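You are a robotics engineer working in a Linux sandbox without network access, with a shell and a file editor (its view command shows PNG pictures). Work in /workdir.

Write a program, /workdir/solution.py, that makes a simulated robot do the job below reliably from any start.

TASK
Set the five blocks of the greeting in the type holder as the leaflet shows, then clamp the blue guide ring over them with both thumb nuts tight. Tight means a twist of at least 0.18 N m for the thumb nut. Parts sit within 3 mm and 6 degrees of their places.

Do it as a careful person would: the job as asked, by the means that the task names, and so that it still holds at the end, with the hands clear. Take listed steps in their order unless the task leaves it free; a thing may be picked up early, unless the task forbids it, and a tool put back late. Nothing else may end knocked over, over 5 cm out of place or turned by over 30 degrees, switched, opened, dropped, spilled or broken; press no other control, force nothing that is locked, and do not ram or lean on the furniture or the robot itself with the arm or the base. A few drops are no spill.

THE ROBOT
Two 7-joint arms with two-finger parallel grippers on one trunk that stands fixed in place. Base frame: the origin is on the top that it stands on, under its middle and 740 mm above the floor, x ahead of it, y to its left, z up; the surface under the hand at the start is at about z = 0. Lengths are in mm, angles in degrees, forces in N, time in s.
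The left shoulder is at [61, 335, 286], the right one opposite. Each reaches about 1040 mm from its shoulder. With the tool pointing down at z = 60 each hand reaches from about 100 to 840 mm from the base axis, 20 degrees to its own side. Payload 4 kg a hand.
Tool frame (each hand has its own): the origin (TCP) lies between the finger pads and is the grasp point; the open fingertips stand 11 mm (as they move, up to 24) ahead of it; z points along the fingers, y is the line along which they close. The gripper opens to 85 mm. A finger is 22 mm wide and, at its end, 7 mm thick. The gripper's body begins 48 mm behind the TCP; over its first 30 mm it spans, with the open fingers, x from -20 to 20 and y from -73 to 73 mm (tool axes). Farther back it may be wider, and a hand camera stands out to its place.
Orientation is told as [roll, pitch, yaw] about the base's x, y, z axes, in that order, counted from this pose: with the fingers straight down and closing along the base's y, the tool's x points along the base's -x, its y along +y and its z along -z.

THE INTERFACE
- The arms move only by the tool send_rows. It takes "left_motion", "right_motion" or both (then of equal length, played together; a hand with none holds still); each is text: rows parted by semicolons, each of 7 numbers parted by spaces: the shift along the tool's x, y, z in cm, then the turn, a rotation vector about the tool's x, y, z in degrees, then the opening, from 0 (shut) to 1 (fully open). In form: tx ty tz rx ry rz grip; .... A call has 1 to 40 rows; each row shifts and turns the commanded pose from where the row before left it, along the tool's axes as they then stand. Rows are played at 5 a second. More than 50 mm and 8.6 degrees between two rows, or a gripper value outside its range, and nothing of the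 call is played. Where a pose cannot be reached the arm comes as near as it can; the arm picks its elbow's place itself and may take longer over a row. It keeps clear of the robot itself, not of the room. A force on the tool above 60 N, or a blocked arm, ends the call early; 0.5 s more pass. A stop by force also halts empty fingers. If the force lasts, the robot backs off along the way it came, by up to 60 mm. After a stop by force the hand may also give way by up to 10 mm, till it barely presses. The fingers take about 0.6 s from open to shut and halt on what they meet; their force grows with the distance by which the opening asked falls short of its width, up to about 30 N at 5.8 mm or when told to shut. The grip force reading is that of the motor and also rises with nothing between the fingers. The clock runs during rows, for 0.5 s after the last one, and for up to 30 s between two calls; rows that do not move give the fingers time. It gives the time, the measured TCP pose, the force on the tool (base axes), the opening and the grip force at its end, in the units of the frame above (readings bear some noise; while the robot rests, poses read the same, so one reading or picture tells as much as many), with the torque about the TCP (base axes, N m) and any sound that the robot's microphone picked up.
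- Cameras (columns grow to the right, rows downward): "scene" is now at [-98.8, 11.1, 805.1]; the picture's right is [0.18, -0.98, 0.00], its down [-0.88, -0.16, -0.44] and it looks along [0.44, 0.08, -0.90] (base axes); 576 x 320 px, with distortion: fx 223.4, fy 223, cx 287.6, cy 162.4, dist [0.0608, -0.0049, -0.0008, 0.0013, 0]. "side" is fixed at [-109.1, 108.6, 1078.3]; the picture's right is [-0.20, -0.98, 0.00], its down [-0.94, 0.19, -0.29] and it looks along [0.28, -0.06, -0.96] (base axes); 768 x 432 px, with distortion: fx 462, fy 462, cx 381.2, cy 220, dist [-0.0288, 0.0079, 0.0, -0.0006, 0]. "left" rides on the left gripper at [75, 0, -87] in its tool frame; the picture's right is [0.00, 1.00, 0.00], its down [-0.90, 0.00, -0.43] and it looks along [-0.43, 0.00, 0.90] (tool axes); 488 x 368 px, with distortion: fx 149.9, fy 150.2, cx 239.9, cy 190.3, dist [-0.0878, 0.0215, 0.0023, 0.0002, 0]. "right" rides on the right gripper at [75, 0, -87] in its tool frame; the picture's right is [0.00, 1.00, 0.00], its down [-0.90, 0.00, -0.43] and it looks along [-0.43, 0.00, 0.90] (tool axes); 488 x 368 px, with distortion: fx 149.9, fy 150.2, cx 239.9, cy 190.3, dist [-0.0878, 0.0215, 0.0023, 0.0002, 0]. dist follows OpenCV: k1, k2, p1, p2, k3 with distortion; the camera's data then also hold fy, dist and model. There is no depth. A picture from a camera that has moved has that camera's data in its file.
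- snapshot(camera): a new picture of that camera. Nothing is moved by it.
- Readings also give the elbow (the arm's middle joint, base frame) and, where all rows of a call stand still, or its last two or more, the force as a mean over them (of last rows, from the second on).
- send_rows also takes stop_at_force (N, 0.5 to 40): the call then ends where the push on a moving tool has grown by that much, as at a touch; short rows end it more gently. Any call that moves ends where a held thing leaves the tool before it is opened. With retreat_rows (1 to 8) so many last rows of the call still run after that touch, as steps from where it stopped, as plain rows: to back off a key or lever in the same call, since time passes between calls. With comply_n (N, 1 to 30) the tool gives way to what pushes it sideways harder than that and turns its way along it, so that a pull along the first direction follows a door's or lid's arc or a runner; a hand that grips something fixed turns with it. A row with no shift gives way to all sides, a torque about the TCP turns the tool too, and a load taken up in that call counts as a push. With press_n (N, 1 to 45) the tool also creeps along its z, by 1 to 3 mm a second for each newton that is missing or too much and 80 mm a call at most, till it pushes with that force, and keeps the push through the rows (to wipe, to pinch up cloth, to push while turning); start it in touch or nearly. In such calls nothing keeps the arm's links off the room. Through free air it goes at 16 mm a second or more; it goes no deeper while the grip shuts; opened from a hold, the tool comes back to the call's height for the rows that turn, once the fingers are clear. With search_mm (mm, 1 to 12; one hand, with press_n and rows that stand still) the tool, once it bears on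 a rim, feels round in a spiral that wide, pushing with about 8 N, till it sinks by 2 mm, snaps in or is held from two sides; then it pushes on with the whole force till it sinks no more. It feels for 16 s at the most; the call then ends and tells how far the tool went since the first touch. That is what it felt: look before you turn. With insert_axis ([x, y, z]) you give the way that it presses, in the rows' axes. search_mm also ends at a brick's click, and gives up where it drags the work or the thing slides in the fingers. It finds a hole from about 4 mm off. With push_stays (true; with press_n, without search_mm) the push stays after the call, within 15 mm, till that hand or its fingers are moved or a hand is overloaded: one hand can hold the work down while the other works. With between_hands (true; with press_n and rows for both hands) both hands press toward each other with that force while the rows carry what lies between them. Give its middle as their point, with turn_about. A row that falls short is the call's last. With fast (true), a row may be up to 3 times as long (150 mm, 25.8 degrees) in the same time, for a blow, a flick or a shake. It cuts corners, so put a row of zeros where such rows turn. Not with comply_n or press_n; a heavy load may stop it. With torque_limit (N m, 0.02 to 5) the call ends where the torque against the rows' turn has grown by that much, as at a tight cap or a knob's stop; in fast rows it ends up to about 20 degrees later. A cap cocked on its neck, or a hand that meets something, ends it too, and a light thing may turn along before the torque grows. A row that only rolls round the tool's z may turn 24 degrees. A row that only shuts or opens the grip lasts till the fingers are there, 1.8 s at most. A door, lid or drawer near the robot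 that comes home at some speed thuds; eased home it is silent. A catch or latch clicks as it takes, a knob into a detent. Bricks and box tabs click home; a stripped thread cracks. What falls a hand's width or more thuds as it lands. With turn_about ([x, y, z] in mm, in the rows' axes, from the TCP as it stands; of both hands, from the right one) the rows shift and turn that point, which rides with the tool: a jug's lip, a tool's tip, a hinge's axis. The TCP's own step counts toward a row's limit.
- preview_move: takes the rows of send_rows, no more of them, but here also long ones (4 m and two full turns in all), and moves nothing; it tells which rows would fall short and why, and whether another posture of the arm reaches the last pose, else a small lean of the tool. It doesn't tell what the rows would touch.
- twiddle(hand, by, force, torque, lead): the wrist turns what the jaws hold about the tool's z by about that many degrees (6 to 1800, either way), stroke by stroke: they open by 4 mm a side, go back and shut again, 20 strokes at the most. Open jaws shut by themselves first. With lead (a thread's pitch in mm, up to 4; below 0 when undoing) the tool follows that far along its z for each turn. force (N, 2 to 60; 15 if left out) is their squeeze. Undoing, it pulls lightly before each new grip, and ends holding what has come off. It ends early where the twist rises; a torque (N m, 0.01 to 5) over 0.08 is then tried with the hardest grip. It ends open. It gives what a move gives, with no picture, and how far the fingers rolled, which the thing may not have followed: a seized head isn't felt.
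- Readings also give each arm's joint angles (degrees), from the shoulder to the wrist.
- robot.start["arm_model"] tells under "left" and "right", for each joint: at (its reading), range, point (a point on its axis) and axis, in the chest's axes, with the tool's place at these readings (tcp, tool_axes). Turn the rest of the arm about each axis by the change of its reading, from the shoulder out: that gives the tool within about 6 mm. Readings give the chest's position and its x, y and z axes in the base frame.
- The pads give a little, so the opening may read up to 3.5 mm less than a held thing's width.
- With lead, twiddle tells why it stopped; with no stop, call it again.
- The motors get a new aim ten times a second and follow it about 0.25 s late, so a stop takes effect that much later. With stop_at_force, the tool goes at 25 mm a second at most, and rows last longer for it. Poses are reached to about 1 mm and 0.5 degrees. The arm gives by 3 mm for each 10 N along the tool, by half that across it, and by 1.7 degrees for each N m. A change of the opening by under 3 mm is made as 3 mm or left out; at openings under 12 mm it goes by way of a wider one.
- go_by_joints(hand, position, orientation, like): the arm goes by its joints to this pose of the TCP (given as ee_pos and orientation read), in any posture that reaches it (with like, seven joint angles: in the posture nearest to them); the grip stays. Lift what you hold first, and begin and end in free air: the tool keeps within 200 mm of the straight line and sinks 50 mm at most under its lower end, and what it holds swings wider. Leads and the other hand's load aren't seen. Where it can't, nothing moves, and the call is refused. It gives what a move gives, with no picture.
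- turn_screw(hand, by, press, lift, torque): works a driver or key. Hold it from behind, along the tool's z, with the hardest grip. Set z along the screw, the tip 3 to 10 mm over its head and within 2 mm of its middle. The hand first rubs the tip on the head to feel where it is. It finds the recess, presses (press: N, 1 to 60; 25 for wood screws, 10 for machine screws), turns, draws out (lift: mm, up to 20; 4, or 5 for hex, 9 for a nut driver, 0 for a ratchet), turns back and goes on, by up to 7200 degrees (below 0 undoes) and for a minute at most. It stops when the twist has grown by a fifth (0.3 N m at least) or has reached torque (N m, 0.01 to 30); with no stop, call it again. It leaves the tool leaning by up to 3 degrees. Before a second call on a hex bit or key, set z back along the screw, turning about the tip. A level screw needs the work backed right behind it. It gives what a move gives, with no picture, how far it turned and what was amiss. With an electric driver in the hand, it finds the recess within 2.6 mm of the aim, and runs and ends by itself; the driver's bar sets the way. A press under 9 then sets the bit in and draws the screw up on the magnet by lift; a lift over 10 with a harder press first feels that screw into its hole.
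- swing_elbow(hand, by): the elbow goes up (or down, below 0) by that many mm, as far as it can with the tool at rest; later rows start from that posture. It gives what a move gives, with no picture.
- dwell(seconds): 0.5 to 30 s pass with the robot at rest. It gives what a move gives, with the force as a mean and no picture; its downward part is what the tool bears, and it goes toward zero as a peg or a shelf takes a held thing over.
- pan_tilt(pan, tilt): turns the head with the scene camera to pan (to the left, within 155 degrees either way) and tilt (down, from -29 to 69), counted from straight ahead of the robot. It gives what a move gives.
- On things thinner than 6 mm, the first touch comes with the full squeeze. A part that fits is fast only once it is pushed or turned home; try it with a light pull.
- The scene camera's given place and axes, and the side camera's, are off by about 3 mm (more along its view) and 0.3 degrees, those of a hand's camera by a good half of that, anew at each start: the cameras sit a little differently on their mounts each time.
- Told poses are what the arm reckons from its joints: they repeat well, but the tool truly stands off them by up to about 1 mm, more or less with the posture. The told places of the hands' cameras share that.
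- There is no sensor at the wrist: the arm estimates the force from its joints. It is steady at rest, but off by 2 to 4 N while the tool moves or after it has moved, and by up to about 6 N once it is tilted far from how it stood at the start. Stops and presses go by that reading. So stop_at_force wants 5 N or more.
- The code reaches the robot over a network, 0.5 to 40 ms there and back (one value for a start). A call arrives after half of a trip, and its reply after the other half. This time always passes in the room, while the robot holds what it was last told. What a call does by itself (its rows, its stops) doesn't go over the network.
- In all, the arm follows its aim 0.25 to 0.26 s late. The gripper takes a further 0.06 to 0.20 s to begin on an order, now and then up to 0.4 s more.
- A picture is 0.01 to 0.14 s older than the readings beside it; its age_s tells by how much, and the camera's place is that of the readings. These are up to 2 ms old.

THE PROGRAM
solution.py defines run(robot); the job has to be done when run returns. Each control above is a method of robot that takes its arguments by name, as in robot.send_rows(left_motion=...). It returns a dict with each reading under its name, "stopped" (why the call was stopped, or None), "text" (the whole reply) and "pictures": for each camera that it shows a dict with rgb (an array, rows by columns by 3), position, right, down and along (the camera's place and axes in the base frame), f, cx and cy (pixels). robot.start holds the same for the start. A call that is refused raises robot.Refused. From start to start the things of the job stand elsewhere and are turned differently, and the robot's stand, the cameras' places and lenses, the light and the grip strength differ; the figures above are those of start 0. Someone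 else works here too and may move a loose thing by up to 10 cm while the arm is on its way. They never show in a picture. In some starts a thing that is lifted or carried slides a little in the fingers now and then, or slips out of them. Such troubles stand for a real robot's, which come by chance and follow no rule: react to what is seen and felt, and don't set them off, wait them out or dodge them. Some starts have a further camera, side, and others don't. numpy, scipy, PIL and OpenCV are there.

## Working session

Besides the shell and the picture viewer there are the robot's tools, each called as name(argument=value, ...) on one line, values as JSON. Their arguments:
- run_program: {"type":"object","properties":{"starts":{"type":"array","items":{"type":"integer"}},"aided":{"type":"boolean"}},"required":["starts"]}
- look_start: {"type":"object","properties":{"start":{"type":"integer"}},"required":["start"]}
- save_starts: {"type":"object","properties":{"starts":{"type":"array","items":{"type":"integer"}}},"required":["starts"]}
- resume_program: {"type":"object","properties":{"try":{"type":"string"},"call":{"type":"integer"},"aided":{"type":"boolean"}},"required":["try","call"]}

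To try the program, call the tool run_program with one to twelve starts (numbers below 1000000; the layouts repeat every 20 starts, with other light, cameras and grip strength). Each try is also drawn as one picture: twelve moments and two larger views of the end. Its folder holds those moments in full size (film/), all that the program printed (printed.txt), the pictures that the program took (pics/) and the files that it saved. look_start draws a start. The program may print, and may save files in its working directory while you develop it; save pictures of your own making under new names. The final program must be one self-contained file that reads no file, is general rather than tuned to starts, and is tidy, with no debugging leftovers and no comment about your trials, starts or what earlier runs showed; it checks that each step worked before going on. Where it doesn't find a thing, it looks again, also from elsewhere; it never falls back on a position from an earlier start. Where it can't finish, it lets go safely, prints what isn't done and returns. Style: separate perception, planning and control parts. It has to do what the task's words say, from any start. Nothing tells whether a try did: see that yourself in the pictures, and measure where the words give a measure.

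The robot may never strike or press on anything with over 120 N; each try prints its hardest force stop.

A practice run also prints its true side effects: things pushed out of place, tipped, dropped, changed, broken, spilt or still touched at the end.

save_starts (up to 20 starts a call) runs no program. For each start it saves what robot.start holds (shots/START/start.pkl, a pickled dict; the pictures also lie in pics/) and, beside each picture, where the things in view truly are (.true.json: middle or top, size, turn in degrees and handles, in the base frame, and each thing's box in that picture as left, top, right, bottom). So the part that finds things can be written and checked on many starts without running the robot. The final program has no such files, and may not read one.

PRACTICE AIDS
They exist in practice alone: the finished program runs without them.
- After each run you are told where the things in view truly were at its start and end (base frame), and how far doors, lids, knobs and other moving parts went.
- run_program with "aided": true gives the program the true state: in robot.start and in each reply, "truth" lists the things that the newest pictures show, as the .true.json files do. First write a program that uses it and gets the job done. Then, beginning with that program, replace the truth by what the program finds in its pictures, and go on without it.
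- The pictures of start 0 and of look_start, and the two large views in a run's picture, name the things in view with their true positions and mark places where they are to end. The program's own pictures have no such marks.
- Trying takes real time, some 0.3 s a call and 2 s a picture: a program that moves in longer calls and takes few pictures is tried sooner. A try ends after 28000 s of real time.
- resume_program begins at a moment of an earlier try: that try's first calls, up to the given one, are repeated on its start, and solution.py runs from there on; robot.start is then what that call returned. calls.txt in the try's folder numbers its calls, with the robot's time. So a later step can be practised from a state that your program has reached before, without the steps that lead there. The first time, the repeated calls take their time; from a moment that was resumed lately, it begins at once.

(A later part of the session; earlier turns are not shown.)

```bash
cd /workdir && cat src/f_plan.py
```

```text
# ======================================================================================
# Planning: where a hand can be
# ======================================================================================

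UPPER_ARM, FOREARM = 420.8, 314.3
WRIST_LIMIT = 152.0         # of the wrist's turn; beyond it the arm has to swing its elbow out
HANDY_RADIUS = 460.0        # from an arm's foot, where it has the most freedom
SAFE_HEIGHT = 54.0          # everything on the table is lower than this

TABLE = Solid(Pose((0, 0, -100)), (3000, 3000, 100), margin=1.0)
ROBOT_SOLIDS = [Solid.rod((0, 0, 0), (0, 0, 60), 47), Solid(Pose((0, 0, 80)), (42, 22, 25), margin=2.5),
                Solid.rod((-5, 0, 100), (-120, 0, 700), 22), Solid.rod((-130, 0, 700), (-130, 0, 950), 120),
                *(Solid.rod((*axis, 0), (*axis, SHOULDER_Z + 55), 52, 6.0) for axis in ARM_AXIS.values())]


def room_solids(leaflet):
    """The leaflet, the wall behind it, and the parts of the robot that stand still."""
    half, top = LEAFLET_WIDTH / 2 + 8, LEAFLET_HEIGHT * np.array([0, LEAFLET_LEAN, 1])
    slope = Pose(top / 2, turn((-np.degrees(np.arctan(LEAFLET_LEAN)), 0, 0)))
    return ROBOT_SOLIDS + [
        Solid(leaflet @ slope @ Pose((0, 35, 0)), (half, 35, np.linalg.norm(top) / 2), margin=7.0),
        Solid(leaflet @ Pose((0, (top[1] + LEAFLET_DEPTH) / 2, top[2] / 2)), (half, (LEAFLET_DEPTH - top[1]) / 2, top[2] / 2), margin=10.0),
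        Solid(leaflet @ Pose((0, LEAFLET_DEPTH + 1000, 0)), (3000, 1000, 3000), margin=15.0)]


def solids(world, but=(), margin=2.5):
    return [TABLE] + room_solids(world.leaflet) + [s for t in world.things if t not in but for s in thing_solids(t, margin)]


@lru_cache(maxsize=None)
def hand_balls(opening):
    """Balls (x, y, z, radius) in the tool's frame that fill the hand."""
    half, tip = opening / 2, finger_reach(opening)
    finger = [(x, half + 3.5, tip - back, 3.5) for x in (-7.5, 0, 7.5) for back in (3.5, 11, 19, 27, 35)]
    finger += [(x, half + out, tip - back, 3.5) for x in (-7, 0, 7) for out, back in ((9, 9), (9, 16), (10.5, 23), (13, 30))]
    for x in (-7, 7):
        finger += [(x, half + 18, tip - 48, 12), (x, 35 + 0.3 * opening, -52, 13), (x, 45 + 0.18 * opening, -72 - 0.15 * opening, 14)]
    finger += [(0, 15, -68, 22), (60, 25, -152, 30)]
    body = [(0, 0, z, 44) for z in (-110, -150, -190, -230, -270, -310)] + [(82, 0, -100, 21), (52, 0, -113, 14)]
    return np.array(finger + [(x, -y, z, r) for x, y, z, r in finger] + body, float)


def outline_points(kind):
    """Points on the outside of a thing, in its own frame."""
    if kind == "ring":
        rim = [RING_OUTER * heading(a) for a in range(0, 360, 20)]
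        tabs = [(s * x, y, 0) for s in (1, -1) for x in (52, 63, TAB_END) for y in (-TAB_WIDTH / 2, 0, TAB_WIDTH / 2)]
        return np.array(rim + tabs) - UP * RING_THICK
    if kind == "holder":
        return Edges.rectangle(*PLATE, 7.0, BRIGHT, 0.0, 8.0).points
    return np.vstack([corners(kind) * [x, 1, 1] for x in (1.0, 0.5, 0.0)])


def posture(side, poses):
    """For tool poses, with the elbow up: the wrists, the elbows, how far the arm stretches and how far the wrist bends."""
    along = np.array([pose.R[:, 2] for pose in poses])
    wrists = np.array([pose.p for pose in poses]) - WRIST_TO_TCP * along
    shoulder = np.r_[ARM_AXIS[side], SHOULDER_Z]
    way = wrists - shoulder
    stretch, radius = np.linalg.norm(way, axis=1), np.hypot(way[:, 0], way[:, 1]) + 1e-9
    lift = np.arctan2(way[:, 2], radius) + np.arccos(np.clip((UPPER_ARM ** 2 + stretch ** 2 - FOREARM ** 2) / (2 * UPPER_ARM * stretch), -1, 1))
    elbows = shoulder + UPPER_ARM * np.c_[way[:, :2] * (np.cos(lift) / radius)[:, None], np.sin(lift)]
    bend = np.degrees(np.arccos(np.clip(((wrists - elbows) * along).sum(1) / FOREARM, -1, 1)))
    return wrists, elbows, stretch, bend


def in_reach(side, poses, spare=0.0):
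    wrists, _, stretch, bend = posture(side, poses)
    outside = np.linalg.norm(wrists[:, :2] - ARM_AXIS[side], axis=1) > 150
    return bool(np.all((stretch > 246 + spare) & (stretch < 724 - spare) & (bend < 112) & outside))


def clearances(side, poses, opening, obstacles, load=None):
    """For each pose and solid, the room between the solid and the hand, the forearm and the points of a load."""
    balls = hand_balls(round(opening))
    if load is not None:
        balls = np.vstack([balls, np.c_[load, np.ones(len(load))]])
    wrists, elbows, _, _ = posture(side, poses)
    points = np.concatenate([[pose(balls[:, :3]) for pose in poses], np.stack([elbows, (elbows + wrists) / 2], 1)], 1)
    radii = np.r_[balls[:, 3], 58.0, 45.0]
    return np.array([(solid.distance(points) - radii).min(1) for solid in obstacles]).T


def polar(side, pose):
    """A tool pose as the wrist's radius and azimuth about the arm's foot, the tool's height, the wrist's turn and the lean.
    The turn is about the last joint's angle: zero with the camera on the side away from the foot."""
    yaw, lean = pose.yaw_and_lean()
    way = (pose.p - WRIST_TO_TCP * pose.R[:, 2])[:2] - ARM_AXIS[side]
    return np.array([np.hypot(*way), bearing(way), pose.p[2], wrap(yaw + 180.0 - bearing(way)), lean[0], lean[1]])


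def from_polar(side, radius, azimuth, z, wrist, *lean):
    pose = Pose.tool((*ARM_AXIS[side], z), wrist + azimuth - 180.0, (*lean, 0.0))
    return pose.shifted(radius * heading(azimuth) + WRIST_TO_TCP * pose.R[:, 2] * [1, 1, 0])


def strain(side, pose):
    """How awkward a pose is for the arm; infinite if it is out of reach."""
    wrist = abs(polar(side, pose)[3])
    if wrist > WRIST_LIMIT or not in_reach(side, [pose], 4.0):
        return np.inf
    stretch = posture(side, [pose])[2][0]
    return (wrist / WRIST_LIMIT) ** 4 + 0.2 * wrist / WRIST_LIMIT + max(0.0, 280 - stretch, stretch - 680) / 60


def way_out(tool):
    """The steepest way up on which the fingers keep their distance from a thing between them, for 1 mm of height."""
    way = UP - tool.R[2, 1] * tool.R[:, 1]
    return way / way[2]


def can_lower(side, pose, opening, obstacles, height=45.0):
    """Whether the hand can come straight down into this pose."""
    poses = [pose.shifted(way_out(pose) * height * share) for share in (0.0, 0.2, 0.5, 1.0)]
    return all(in_reach(side, part) and clearances(side, part, opening, obstacles).min() > 0 for part in (poses[:1], poses[1:]))


def lowest_point(pose, opening, load=None):
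    balls = hand_balls(round(opening))
    lowest = (pose(balls[:, :3])[:, 2] - balls[:, 3]).min()
    return lowest if load is None else min(lowest, pose(load)[:, 2].min())


def raised(pose, opening, height, load=None, way=UP):
    """The pose, moved up or down till the lowest point of the hand and its load is at this height."""
    return pose.shifted(way * (height - lowest_point(pose, opening, load)))


# ======================================================================================
# Planning: ways from pose to pose
# ======================================================================================

def leg_size(a, b):
    """The number of rows that a leg between two polar places takes at full speed."""
    d = b - a
    tilt = np.hypot(d[4], d[5])
    length = np.linalg.norm([d[0], d[2], np.radians(d[1]) * max(a[0], b[0])]) + np.radians(tilt) * WRIST_TO_TCP
    return max(length / 44.0, (abs(d[1] + d[3]) + tilt) / 8.0, abs(d[1]) / 6.0, abs(d[3]) / 9.0)


def eased(size):
    """Shares of a leg, one for each row, that begin and end slowly."""
    count = int(np.ceil(size)) + 3
    speeds = np.minimum(np.minimum(np.arange(1, count + 1), np.arange(count, 0, -1)) / 3.0, 1.0)
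    return np.cumsum(speeds) / speeds.sum()


def routes(side, start, wrist, goal, opening, obstacles, load=None):
    """Lists of poses that lead from start to goal clear of the obstacles, the shortest first."""
    a, b = polar(side, start), polar(side, goal)
    a[3] = wrist
    at_ends = clearances(side, [start, goal], opening, obstacles, load)
    if at_ends[1].min() < -2.0:
        return
    needed = np.minimum(at_ends.min(0) - 1.0, 7.0)
    tried = []
    for lift in (0.0, 25.0, 60.0, 130.0, 250.0):
        level = min(a[2], b[2]) + lift
        first, last = (np.r_[end[:2], max(end[2], level), end[3:]] for end in (a, b))
        tried.append((lift, [a, first, last, b]))
        for radius, share in itertools.product((a[0], b[0], 290.0, 380.0, 480.0, 600.0), (0.0, 0.5, 1.0)):
            via = np.r_[radius, (first + share * (last - first))[1:3]]
            tried.append((lift, [a, first, np.r_[via, a[3:]], np.r_[via, b[3:]], last, b]))
            tried.append((lift, [a, first, np.r_[radius, first[1:]], np.r_[radius, last[1:]], last, b]))
    legs = [(lift, [(p, q) for p, q in zip(stops, stops[1:]) if np.abs(q - p).max() > 0.01]) for lift, stops in tried]
    seen = set()
    for _, way in sorted(legs, key=lambda w: w[0] / 8 + sum(leg_size(*leg) + 2 for leg in w[1])):
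        key = np.round(way).tobytes()
        if key in seen:
            continue
        seen.add(key)
        probes = [from_polar(side, *(p + s * (q - p))) for p, q in way for s in np.linspace(0, 1, int(3 * leg_size(p, q)) + 3)[1:]]
        if not probes:
            yield [goal]
        elif in_reach(side, probes, -6.0) and np.all(clearances(side, probes, opening, obstacles, load) > needed):
            yield [from_polar(side, *(p + s * (q - p))) for p, q in way for s in eased(leg_size(p, q) * (1.0 if load is None else 1.5))]


def parking_poses(side, start, wrist, world):
    """Poses high up and drawn in, the farthest from the work first."""
    obstacles, work = room_solids(world.leaflet), world.leaflet((0, -200, 0))
    options = []
    for azimuth, turned in itertools.product(np.arange(-100.0, 101.0, 5.0), np.arange(-120.0, 121.0, 30.0)):
        pose = from_polar(side, 300.0, azimuth, 520.0, turned, *(15.0 * heading(azimuth - 90))[:2])
        cost = -min(apart(pose.p, work), 620.0) + 0.5 * abs(azimuth - polar(side, start)[1]) + 0.1 * abs(turned - wrist)
        options.append((cost, pose))
    return (pose for _, pose in sorted(options, key=lambda o: o[0]) if clearances(side, [pose], FULL_OPENING, obstacles).min() > 45)


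def viewpoints(side, start, wrist, point, world, wanted=None, aside=30.0):
    """Poses from which the hand's camera has a close view of a point, the handiest first. `wanted` is the
    wrist's turn, and `aside` how far the camera is to stand off the plumb line through the point."""
    azimuth = bearing(point[:2] - ARM_AXIS[side])
    options = []
    for turned, off, lean, lift in itertools.product(np.arange(-135.0, 136.0, 22.5), (85.0, 65.0, 40.0, 5.0, -35.0), (0, 15, -15, 30, -30), (0, 40, 90)):
        pose = Pose.tool(point * [1, 1, 0], turned + azimuth - 180.0, lean * heading(azimuth + 90))
        pose = raised(pose @ Pose((off - CAMERA_AT[0], 0, -SAFE_HEIGHT)), FULL_OPENING, SAFE_HEIGHT + lift)
        slant = abs(off - aside) / 40 + abs(lean) / 12 + lift / 25
        fancy = abs(turned - wrist) / 120 if wanted is None else abs(turned - wanted) / 12
        options.append((slant + fancy + apart(pose.p, start.p) / 400 + (abs(turned) / WRIST_LIMIT) ** 4, pose))
    obstacles = solids(world)
    for _, pose in sorted(options, key=lambda o: o[0]):
        sight = np.linspace(pose(CAMERA_AT), point, 12)[:8]
        if strain(side, pose) < np.inf and clearances(side, [pose], FULL_OPENING, obstacles).min() > 6 \
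                and all(solid.distance(sight).min() > 35 for solid in ROBOT_SOLIDS):
            yield pose
```

```bash
cd /workdir && cat src/g_grasp.py src/m_arm.py
```

```text
# ======================================================================================
# Planning: grasps
# ======================================================================================

LEANS = (0.0, 12.0, -12.0, 24.0, -24.0, 36.0, -36.0)
STEEPEST_LEAN, CAMERA_LEAN = 62.0, 50.0     # the second is toward the side of the camera, which would meet the table
TOP_GRIP = 4.7              # the fingers are thin over this length, and thicker behind it
FINGER_HALF = 11.0


@dataclass
class Grasp:
    tool: Pose              # in the frame of the thing
    width: float
    opening: float          # on the way to the thing
    release: float          # on the way from it
    effort: float
    up: tuple = (0.0, 0.0, 1.0)     # the thing's axis that points up when it is set down

    @property
    def turns_left(self):
        """Quarter turns that the thing is from upright when it has been set down."""
        return round(1 - self.up[2])


def grasps_at(tips, yaw, width, lean=0.0, effort=0.0, gaps=(7.0, 3.5)):
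    """Grasps that lean about the closing line, with the lower corners of the fingertips at the height of a point."""
    lift = FINGER_HALF * abs(np.sin(np.radians(lean)))
    tool = Pose.tool(tips + UP * lift, yaw) @ Pose(R=turn((0, lean, 0))) @ Pose(-UP * finger_reach(width))
    return [Grasp(tool, width, width + 2 * gap, width + 5.0, effort + abs(lean) / 30 + (gaps[0] - gap) / 8) for gap in gaps]


def ring_grasps(angles, leans):
    """By the wall, so that the ring stays round; and as deep as what it lies on allows."""
    return [grasp for angle, flip, lean, depth in itertools.product(angles, (90, -90), leans, (6.5, 4.9))
            for grasp in grasps_at(39.1 * heading(angle) - UP * depth, angle + flip, 11.2, lean, abs(wrap(angle - 90, 180)) / 60 + 0.6 * (6.5 - depth), (5.5,))]


def seating_grasps(kind, world):
    """The grasps in which a thing can be put into its seat. Beside a row of blocks only the fingers' thin ends have room."""
    if kind == "ring":
        return ring_grasps((90, 270), LEANS[:5])
    if kind == "nut":
        return [grasp for yaw in range(0, 360, 15) for grasp in grasps_at(UP * (4 - NUT_HEIGHT / 2), yaw, 2 * NUT_RADIUS)]
    if kind == "lovely":
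        return [grasp for yaw in (90, 270) for grasp in grasps_at(UP * (BLOCK_HEIGHT / 2 - TOP_GRIP), yaw, BLOCK_LENGTH[kind])]
    narrow = any(world.one(name, placed=True) for name, (_, y) in SLOTS.items() if y != SLOTS[kind][1])
    depths = (TOP_GRIP,) if narrow else (11.0, TOP_GRIP)
    return [grasp for yaw in (0, 180) for depth in depths
            for grasp in grasps_at(UP * (BLOCK_HEIGHT / 2 - depth), yaw, BLOCK_WIDTH, effort=(depths[0] - depth) / 10)]


def carrying_grasps(kind):
    """The grasps in which an upright thing can be set down elsewhere on the table."""
    if kind == "ring":
        return ring_grasps((90, 270, 65, 115, 245, 295, 40, 140, 220, 320), LEANS)
    if kind == "holder":
        return [grasp for y in (33.7, -33.7) for yaw in (0, 180) for lean in LEANS[:5]
                for grasp in grasps_at(np.array([0, y, POCKET_FLOOR + 1.5]), yaw, 24.4, lean, gaps=(7.5,))]
    tips = UP * (3.0 - half_size(kind)[2])
    if kind == "nut":
        return [grasp for yaw in range(0, 360, 30) for lean in LEANS for grasp in grasps_at(tips, yaw, 2 * NUT_RADIUS, lean)]
    return [grasp for yaw, width in ((0, BLOCK_WIDTH), (90, BLOCK_LENGTH[kind])) for flip in (0, 180) for lean in LEANS
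            for up in (4, 15) for grasp in grasps_at(tips + UP * up, yaw + flip, width, lean, yaw / 300 + up / 20)]


def grip_planes(kind, pose):
    """For each line along which a stray block or nut can be gripped: axes with y along it, the width, and points
    between the places that the pads may touch, each for about 10 mm^2."""
    if kind == "nut":
        level = bearing(np.cross(pose.R[2], UP))
        head = np.outer(spaced(NUT_HEAD / 2, 1.0) + (NUT_HEIGHT - NUT_HEAD) / 2, UP)
        if abs(pose.R[2, 2]) > 0.95:
            return [(turn(UP * angle), 2 * NUT_RADIUS, head) for angle in range(0, 360, 30)]
        foot = np.array([5.0 * heading(angle) for angle in range(0, 360, 45)])
        return [plane for axes in (turn(UP * (level + 90)), turn(UP * (level - 90)))
                for plane in ((axes, 2 * NUT_RADIUS, head), (axes @ turn((90, 0, 0)), NUT_HEIGHT, foot))]
    planes = []
    for axis, sign in FACES:
        closing, across = sign * np.eye(3)[axis], np.eye(3)[axis - 1]
        face = itertools.product(*([0.0] if i == axis else spaced(half, 3.1) for i, half in enumerate(half_size(kind))))
        planes.append((np.c_[np.cross(closing, across), closing, across], 2 * half_size(kind)[axis], np.array(list(face))))
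    return planes


def stray_grasps(kind, pose):
    """Grasps from all sides. One that leans to one side and sets the thing down leaning to the other gives it a quarter turn."""
    if kind == "ring":
        return carrying_grasps(kind)
    grasps, random = [], np.random.default_rng(0)
    for (axes, width, contact), angle in itertools.product(grip_planes(kind, pose), range(0, 360, 15)):
        R = axes @ turn((0, angle, 0))
        for up in (*axes.T[::2], *-axes.T[::2]):
            lean_now, lean_then = np.degrees(np.arccos(np.clip([-pose.R[2] @ R[:, 2], -up @ R[:, 2]], -1, 1)))
            half_height = (corners(kind) @ up).max()
            camera_dip = np.degrees(np.arcsin(np.clip(max(-pose.R[2] @ R[:, 0], -up @ R[:, 0]), -1, 1)))
            if max(lean_now, lean_then) > STEEPEST_LEAN or camera_dip > CAMERA_LEAN or half_height > 20:
                continue
            tips = random.uniform((-1, 0, -1), (1, 0, 1), (400, 3)) * (np.abs(contact @ R).max(0) + [8, 0, 8]) @ R.T
            x, _, z = np.moveaxis((contact - tips[:, None]) @ R, -1, 0)
            area = 10 * np.clip(np.minimum(FINGER_HALF - np.abs(x), -z) / 3, 0, 1).sum(1)
            ends = tips[:, None] + np.outer((FINGER_HALF, -FINGER_HALF), R[:, 0])
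            good = (area > 30) & (z.min(1) > -40) & (pose(ends)[..., 2].min(1) > 1.5) & ((ends @ up).min(1) > -half_height - 0.5)
            effort = 4 * (1 - up[2]) + (lean_now + lean_then) / 90 + half_height / 15
            grasps += [Grasp(Pose(tips[i], R) @ Pose(-UP * finger_reach(width)), width, width + 2 * gap, width + 8.0,
                             effort + 60 / area[i] + (6 - gap) / 5, tuple(up)) for i in np.flatnonzero(good)[:16] for gap in (6.0, 3.0)]
    return grasps


def takes(side, pose, grasps, obstacles, shunned=()):
    """(cost, grasp) of the grasps in which a hand can take a thing that lies so, the easiest first.
    Tool poses that have been tried in vain are shunned."""
    for cost, grasp in sorted(((strain(side, pose @ grasp.tool) + grasp.effort, grasp) for grasp in grasps), key=lambda o: o[0]):
        tool = pose @ grasp.tool
        if cost < np.inf and all(np.linalg.norm(tool.step_to(tried) / [1, 1, 1, 3, 3, 3]) > 4 for tried in shunned) \
                and can_lower(side, tool, grasp.opening, obstacles) and clearances(side, [tool], grasp.width, obstacles).min() > 0:
            yield cost, grasp


# ======================================================================================
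# Planning: the moves that bring a thing to its seat
# ======================================================================================

WEDGE = 12.0                # the tilt with which the last block is worked in between the others


@dataclass
class Move:
    side: str
    thing: Thing
    grasp: Grasp
    target: Pose            # of the thing: its seat, or a free spot on the way there
    final: bool = False


def other(side):
    return "left" if side == "right" else "right"


def seats(kind, world):
    """Poses in the holder's frame in which a thing is where it belongs."""
    if kind != "nut":
        return [SEATS[kind]] + ([SEATS[kind] @ HALF_TURN] if kind == "ring" else [])
    taken = [world.holder.pose.inverse()(nut.pose.p)[0] for nut in world.all("nut", placed=True)]
    studs = [x for x in (STUD_X, -STUD_X) if all(x * other < 0 for other in taken)]
    return [SEATS["ring"] @ Pose.level((x, 0, NUT_HEIGHT / 2), yaw) for x in studs for yaw in range(0, 360, 45)]


def wedged(seat, sign, share=1.0):
    """The last block's pose, tilted so that its foot leads with the edge on the side of that sign."""
    edge = Pose((0, sign * BLOCK_WIDTH / 2, -BLOCK_HEIGHT / 2))
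    return seat @ edge @ Pose(R=turn((-sign * share * WEDGE, 0, 0))) @ edge.inverse()


def wedge_sides(side, seat, grasp, obstacles):
    """The sides to which the hand can tilt the last block, the easier first."""
    tools = {sign: wedged(seat.shifted(UP * BLOCK_HEIGHT), sign) @ grasp.tool for sign in (1, -1)}
    return sorted((sign for sign, tool in tools.items() if strain(side, tool) < np.inf and can_lower(side, tool, grasp.width, obstacles, 20.0)),
                  key=lambda sign: strain(side, tools[sign]))


def seat_strain(side, kind, tool):
    """A nut is begun with the wrist in the middle of its range."""
    return strain(side, tool) + (np.inf if kind == "nut" and abs(polar(side, tool)[3]) > 50 else 0.0)


def can_seat(side, kind, seat, grasp, obstacles):
    tool = seat @ grasp.tool
    if seat_strain(side, kind, tool) == np.inf or not can_lower(side, tool, grasp.release, obstacles):
        return False
    if kind == "nut":
        sweep = [tool @ Pose.level((0, 0, 0), angle) for angle in range(0, 360, 30)]
        return clearances(side, sweep, 40.0, [solid for solid in obstacles if solid not in ROBOT_SOLIDS]).min() > 0
    return kind != "lovely" or bool(wedge_sides(side, seat, grasp, obstacles))


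def round_holder(world, but=()):
    """The obstacles to a hand that works in the holder."""
    return solids(world, [t for t in world.things if t.placed or t.kind == "holder" or t in but])


def direct_move(side, thing, pose, world, holder=None):
    """The move that brings a thing from this pose straight into its seat, or None."""
    obstacles, round_it = solids(world, [thing]), round_holder(world, [thing])
    targets = [(holder or world.holder.pose) @ seat for seat in seats(thing.kind, world)]
    options = []
    for cost, grasp in itertools.islice(takes(side, pose, seating_grasps(thing.kind, world), obstacles, world.shunned), 8):
        options += [(cost + seat_strain(side, thing.kind, target @ grasp.tool), grasp, target) for target in targets]
    for cost, grasp, target in sorted(options, key=lambda o: o[0]):
        if cost < np.inf and can_seat(side, thing.kind, target, grasp, round_it):
            return Move(side, thing, grasp, target, True)
    return None


def is_free(world, kind, pose, obstacles, room):
    points = pose(outline_points(kind))
    return world.on_table(points, 40.0).all() and all(solid.distance(points).min() > room for solid in obstacles if solid is not TABLE)


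def free_spots(kind, near, side, world, obstacles):
    """Places on the table that suit an arm and have room all round, the nearest to a point first."""
    size = TAB_END if kind == "ring" else half_size(kind).max()
    spots = table_map(20.0)[ndimage.binary_erosion(world.table)]
    radius = np.linalg.norm(spots[:, :2] - ARM_AXIS[side], axis=1)
    room = np.min([solid.distance(spots + 10 * UP) for solid in obstacles if solid is not TABLE], 0) - size
    cost = np.linalg.norm(spots - near, axis=1) + 3 * np.maximum(np.abs(radius - HANDY_RADIUS) - 160, 0) + 3 * np.maximum(40 - room, 0)
    good = (radius > 260) & (radius < 700) & (room > 15) & world.on_table(spots, 50.0 + size)
    return spots[good][np.argsort(cost[good])]


def lying_poses(kind, up, spot):
    """Poses of a thing that lies on a spot of the table with this axis up, turned every way."""
    lie = Pose(-UP * (np.vstack(hulls(kind)) @ up).min(), Rotation.align_vectors([UP], [up])[0].as_matrix())
    return [Pose.level(spot, yaw) @ lie for yaw in range(0, 360, 30)]


def can_set_down(side, target, grasp, obstacles):
    """The fingertips may meet the table just before the thing does."""
    tool = target.shifted(2 * UP) @ grasp.tool
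    return strain(side, tool) < np.inf and can_lower(side, tool, grasp.release, obstacles)


def drop_off(side, kind, grasp, near, world, but=()):
    """Poses on the table in which a held thing can be set down."""
    obstacles = solids(world, but)
    for spot in free_spots(kind, near, side, world, obstacles)[:90:3]:
        targets = sorted(lying_poses(kind, grasp.up, spot), key=lambda target: strain(side, target @ grasp.tool))
        yield from itertools.islice((target for target in targets if can_set_down(side, target, grasp, obstacles)), 4)


def relay_move(side, main, thing, world):
    """A move to a free spot from which the main arm can bring the thing straight into its seat, or None."""
    obstacles = solids(world, [thing])
    options = list(itertools.islice(takes(side, thing.pose, carrying_grasps(thing.kind), obstacles, world.shunned), 4))
    spots = [spot for spot in free_spots(thing.kind, (thing.pose.p + world.holder.pose.p) / 2, main, world, obstacles)
             if 200 < apart(spot, ARM_AXIS[side]) < 760]
    for spot in spots[:60:2] if options else ():
        pairs = [(cost + strain(side, target @ grasp.tool) + abs(wrap(target.yaw - thing.pose.yaw)) / 400, grasp, target)
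                 for cost, grasp in options for target in lying_poses(thing.kind, UP, spot)]
        for _, grasp, target in sorted(pairs, key=lambda o: o[0])[:12]:
            if can_set_down(side, target, grasp, obstacles) and direct_move(main, thing, target, world):
                return Move(side, thing, grasp, target)
    return None


def next_move(main, thing, world):
    return (direct_move(main, thing, thing.pose, world) or relay_move(main, main, thing, world)
            or relay_move(other(main), main, thing, world))


def can_turn(side, kind, pose, turns_left, obstacles):
    """Whether a thing that lies so can be given a quarter turn toward upright on the spot."""
    grasps = sorted((grasp for grasp in stray_grasps(kind, pose) if grasp.turns_left < turns_left), key=lambda grasp: grasp.effort)
    return any(can_set_down(side, target, grasp, obstacles) for _, grasp in takes(side, pose, grasps[:40], obstacles)
               for target in lying_poses(kind, grasp.up, pose.p * [1, 1, 0]))


def stray_move(side, thing, world, margin):
    """A move that puts a stray on a free spot: upright, or so that the next move can turn it toward that. Or None."""
    kind, obstacles = thing.kind, solids(world, [thing])
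    handy = np.r_[ARM_AXIS[side], 0.0] + HANDY_RADIUS * heading(bearing(thing.pose.p[:2] - ARM_AXIS[side]))
    for _, grasp in itertools.islice(takes(side, thing.pose, stray_grasps(kind, thing.pose), solids(world, [thing], margin), world.shunned), 60):
        for target in itertools.islice(drop_off(side, kind, grasp, handy if grasp.turns_left else thing.pose.p, world, [thing]), 16):
            if not grasp.turns_left or can_turn(side, kind, target, grasp.turns_left, obstacles):
                return Move(side, thing, grasp, target)
    return None


def clearing_move(main, thing, world):
    """The move of a stray by the main arm or the other, with room to spare or else with little."""
    moves = (stray_move(side, thing, world, margin) for margin in (2.5, 0.5) for side in (main, other(main)))
    return next(filter(None, moves), None)


def is_workable(side, holder, world):
    """Whether an arm can put all that is still to come into a holder that stands so."""
    obstacles = [TABLE] + room_solids(world.leaflet)
    studs = [holder((x, 0, 55.0)) for x in (STUD_X, -STUD_X)]
    if not in_reach(side, [Pose.tool(stud, 0.0) for stud in studs], 12.0):
        return False
    for kind in dict.fromkeys(world.to_do):
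        grasps = seating_grasps(kind, world)
        for _, alike in itertools.groupby(seats(kind, world), key=lambda seat: seat.p[0]):
            if not any(can_seat(side, kind, holder @ seat, grasp, obstacles) for seat in alike for grasp in grasps):
                return False
    return True


def holder_slide(side, main, world):
    """The shortest straight slide of the holder to where the main arm can work in it, or None."""
    holder, obstacles = world.holder, round_holder(world)
    options = list(takes(side, holder.pose, carrying_grasps("holder"), obstacles))
    for distance, turned, direction in itertools.product((15, 30, 45, 65, 90, 120, 160), (0, 20, -20), range(0, 360, 20)) if options else ():
        way = [holder.pose.nudged(share * np.r_[distance * heading(direction), 0, 0, turned]) for share in np.linspace(0.2, 1, 5)]
        short = way[-1].shifted(-8 * heading(direction))
        if all(is_free(world, "holder", pose, obstacles, 3.0) for pose in way) and is_workable(main, way[-1], world) and is_workable(main, short, world):
            for _, grasp in options:
                if all(strain(side, pose @ grasp.tool) < np.inf and can_lower(side, pose @ grasp.tool, grasp.opening, obstacles) for pose in way):
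                    return Move(side, holder, grasp, way[-1])
    return None


def burden(side, holder, world):
    """A rough count of the extra moves that the job takes with this arm as the main one."""
    total = 0.0 if is_workable(side, holder, world) else 3.5
    for thing in world.things:
        if thing.kind in PARTS and not thing.placed and not direct_move(side, thing, thing.pose, world, holder):
            reached = any(takes(side, thing.pose, carrying_grasps(thing.kind), solids(world, [thing])))
            total += (1.0 if reached else 3.0) * (3.0 if thing.kind == "ring" else 1.0)
    return total + abs(apart(holder.p, ARM_AXIS[side]) - HANDY_RADIUS) / 200


# ======================================================================================
# Control: one arm
# ======================================================================================

TOUCH_FORCE = 5.0
ASKED_TWIST, TIGHT_TWIST = 0.3, 0.21        # N m
MAX_ROWS = 40


class Setback(Exception):
    """A step has not worked; it can be begun again."""


class GiveUp(Exception):
    """The job cannot be finished."""


@dataclass
class Load:
    kind: str
    grasp: Grasp
    hold: Pose              # the thing in the tool's frame
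    astray: bool


class Arm:
    """Moves one hand, and keeps track of the pose that it is told (aim) and the one that it has (pose)."""

    def __init__(self, robot, side):
        self.robot, self.side = robot, side
        self.read(robot.start)
        self.aim = self.pose
        self.asked_opening = FULL_OPENING
        self.camera_to_tool = View(robot.start["pictures"][side]).told.inverse() @ self.pose
        self.mount = None
        self.load = None
        self.parked = False

    def read(self, reply):
        def reading(name):
            return np.array(reply[f"{self.side}_{name}"], float)

        self.pose = Pose(reading("ee_pos"), Rotation.from_euler("xyz", reading("orientation"), degrees=True).as_matrix() @ TOOL_DOWN)
        self.opening = float(reading("grip_width"))
        self.elbow, self.last_joint = reading("elbow"), reading("joint angles")[6]
        self.stopped = reply["stopped"] or ""
        self.reply = reply  #dbg

    @property
    def wrist(self):
        """The wrist's turn, counted on from the real angle of the last joint."""
        joint = self.last_joint * (1 if self.side == "right" else -1)
        return joint + wrap(polar(self.side, self.aim)[3] - joint)

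    @property
    def load_points(self):
        return self.load.hold(outline_points(self.load.kind)) if self.load else None

    def solids(self):
        wrist = self.pose((0, 0, -WRIST_TO_TCP))
        return [Solid.rod((*ARM_AXIS[self.side], SHOULDER_Z), self.elbow, 60), Solid.rod(self.elbow, wrist, 55),
                Solid.rod(wrist, self.pose((0, 0, 25)), 85)]

    def snapshot(self):
        view = View(self.robot.snapshot(camera=self.side)["pictures"][self.side], opening=self.opening)
        view.tool = view.told @ self.camera_to_tool
        return view if self.mount is None else view.remount(self.mount)

    def motion(self, poses):
        steps = (a.inverse() @ b for a, b in zip([self.aim, *poses], poses))
        rows = (" ".join(f"{v:.4f}" for v in (*step.p / 10, *turn_vector(step.R), self.asked_opening / FULL_OPENING)) for step in steps)
        return {self.side + "_motion": ";".join(rows)}

    def can_follow(self, poses):
        stride = -(-len(poses) // MAX_ROWS)
        try:
            text = self.robot.preview_move(**self.motion(poses[::-stride][::-1]))["text"]
        except self.robot.Refused:
            return False
        if "fall short" in text: note("preview", text[:300])  #dbg
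        return "fall short" not in text

    def follow(self, poses, **options):
        """Go through the poses, one row each. Tells whether the last was reached without a touch."""
        self.parked = False
        for first in range(0, len(poses), MAX_ROWS):
            part, begin = poses[first:first + MAX_ROWS], self.aim
            self.read(self.robot.send_rows(**self.motion(part), **options))
            self.aim = part[-1]
            if self.stopped:
                self.take_stop(begin)
                return False
            miss = self.aim.step_to(self.pose)
            if np.linalg.norm(miss[:3]) > 12 or np.linalg.norm(miss[3:]) > 5:
                self.aim = self.pose
                raise Setback("the arm fell short")
        return True

    def take_stop(self, begin):
        """Find the aim after a stop. Anything but a touch that was asked for is a setback."""
        way = self.aim.p - begin.p
        if "row's line" in self.stopped and np.linalg.norm(way) > 0.01:
            self.aim = self.aim.shifted(way * (way @ (self.pose.p - self.aim.p)) / (way @ way))
            return
        self.aim = self.pose
        raise Setback(self.stopped)

    def steps(self, start, goal, step, angle=6.0):
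        way = start.step_to(goal)
        count = max(1, int(np.ceil(max(np.linalg.norm(way[:3]) / step, np.linalg.norm(way[3:]) / angle))))
        return [start.nudged(way * (i + 1) / count) for i in range(count)]

    def through(self, *goals, step=12.0, angle=6.0):
        """Straight from goal to goal."""
        poses = [pose for a, b in zip([self.aim, *goals], goals) for pose in self.steps(a, b, step, angle)]
        self.follow(poses + poses[-1:])

    def lower(self, by, slow=8.0, force=TOUCH_FORCE, step=1.5, way=UP):
        """Straight down, the last part slowly, till something is felt. Tells whether it was.
        The force reading is coarse, so only a stop that comes again at the same height counts."""
        goal, last = self.aim.shifted(-way * by), np.inf
        while self.aim.p[2] > goal.p[2] + 0.3:
            brake = goal.shifted(way * min(slow, self.aim.p[2] - goal.p[2]))
            poses = self.steps(self.aim, brake, 5.0) + self.steps(brake, goal, step)
            if self.follow(poses, stop_at_force=force):
                return False
            if last - self.pose.p[2] < 0.8:
                return True
            last = self.pose.p[2]
        return True

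    def settle(self, goal, tolerance=0.4, tries=3):
        """Come down onto a pose from just above it, and again till the reading agrees with it."""
        self.through(goal.shifted(UP * 4), goal)
        for _ in range(tries - 1):
            miss = self.pose.step_to(goal)
            if np.hypot(*miss[:2]) < tolerance and abs(miss[5]) < 0.7 * tolerance:
                break
            aim = self.aim.nudged(0.7 * miss)
            self.through(aim.shifted(UP * 4), aim)
        note("settle", self.pose.step_to(goal).round(2))  #dbg

    def grip(self, opening):
        self.asked_opening = float(np.clip(opening, 0, FULL_OPENING))
        self.follow([self.aim] * 2)

    def travel(self, goal, obstacles):
        """Go to a pose on a way that is clear of the obstacles. Tells whether there was one."""
        for _ in range(2):
            self.trust_reading()
            ways = routes(self.side, self.aim, self.wrist, goal, self.opening, obstacles, self.load_points)
            poses = next(filter(self.can_follow, itertools.islice(ways, 5)), None)
            if poses is None:
                note("no way to", ps(goal))  #dbg
                return False
            self.follow(poses + poses[-1:])
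            if np.linalg.norm(self.pose.p - goal.p) < 2.5:
                break
        self.raise_elbow()
        return True

    def trust_reading(self):
        """In free air the hand is where it is told to be; what stops have left uncertain ends here."""
        miss = self.aim.step_to(self.pose)
        if np.linalg.norm(miss[:3]) > 1.6 or np.linalg.norm(miss[3:]) > 0.8:
            self.aim = self.pose

    def twiddle(self, by):
        """Turn what is between the fingers along its thread. Gives the twist that stopped that, or zero."""
        self.read(self.robot.twiddle(hand=self.side, by=by, lead=THREAD_PITCH * float(np.sign(by)), torque=ASKED_TWIST))
        self.aim, self.asked_opening = self.pose, self.opening
        note("twiddle", self.pose.p, self.opening, self.reply["t"], [line for line in self.reply["text"].split("\n") if "rolled" in line or "strokes" in line])  #dbg
        slipped = re.search(r"about ([\d.]+) N m", self.stopped)
        return ASKED_TWIST if "torque asked for" in self.stopped else float(slipped[1]) if slipped else 0.0

    def raise_elbow(self):
        upright = posture(self.side, [self.pose])[1][0]
        if np.linalg.norm(upright - self.elbow) > 110 and upright[2] - self.elbow[2] > 12:
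            self.read(self.robot.swing_elbow(hand=self.side, by=float(upright[2] - self.elbow[2])))
            note("elbow", upright.round(), self.elbow)  #dbg
            self.trust_reading()
```

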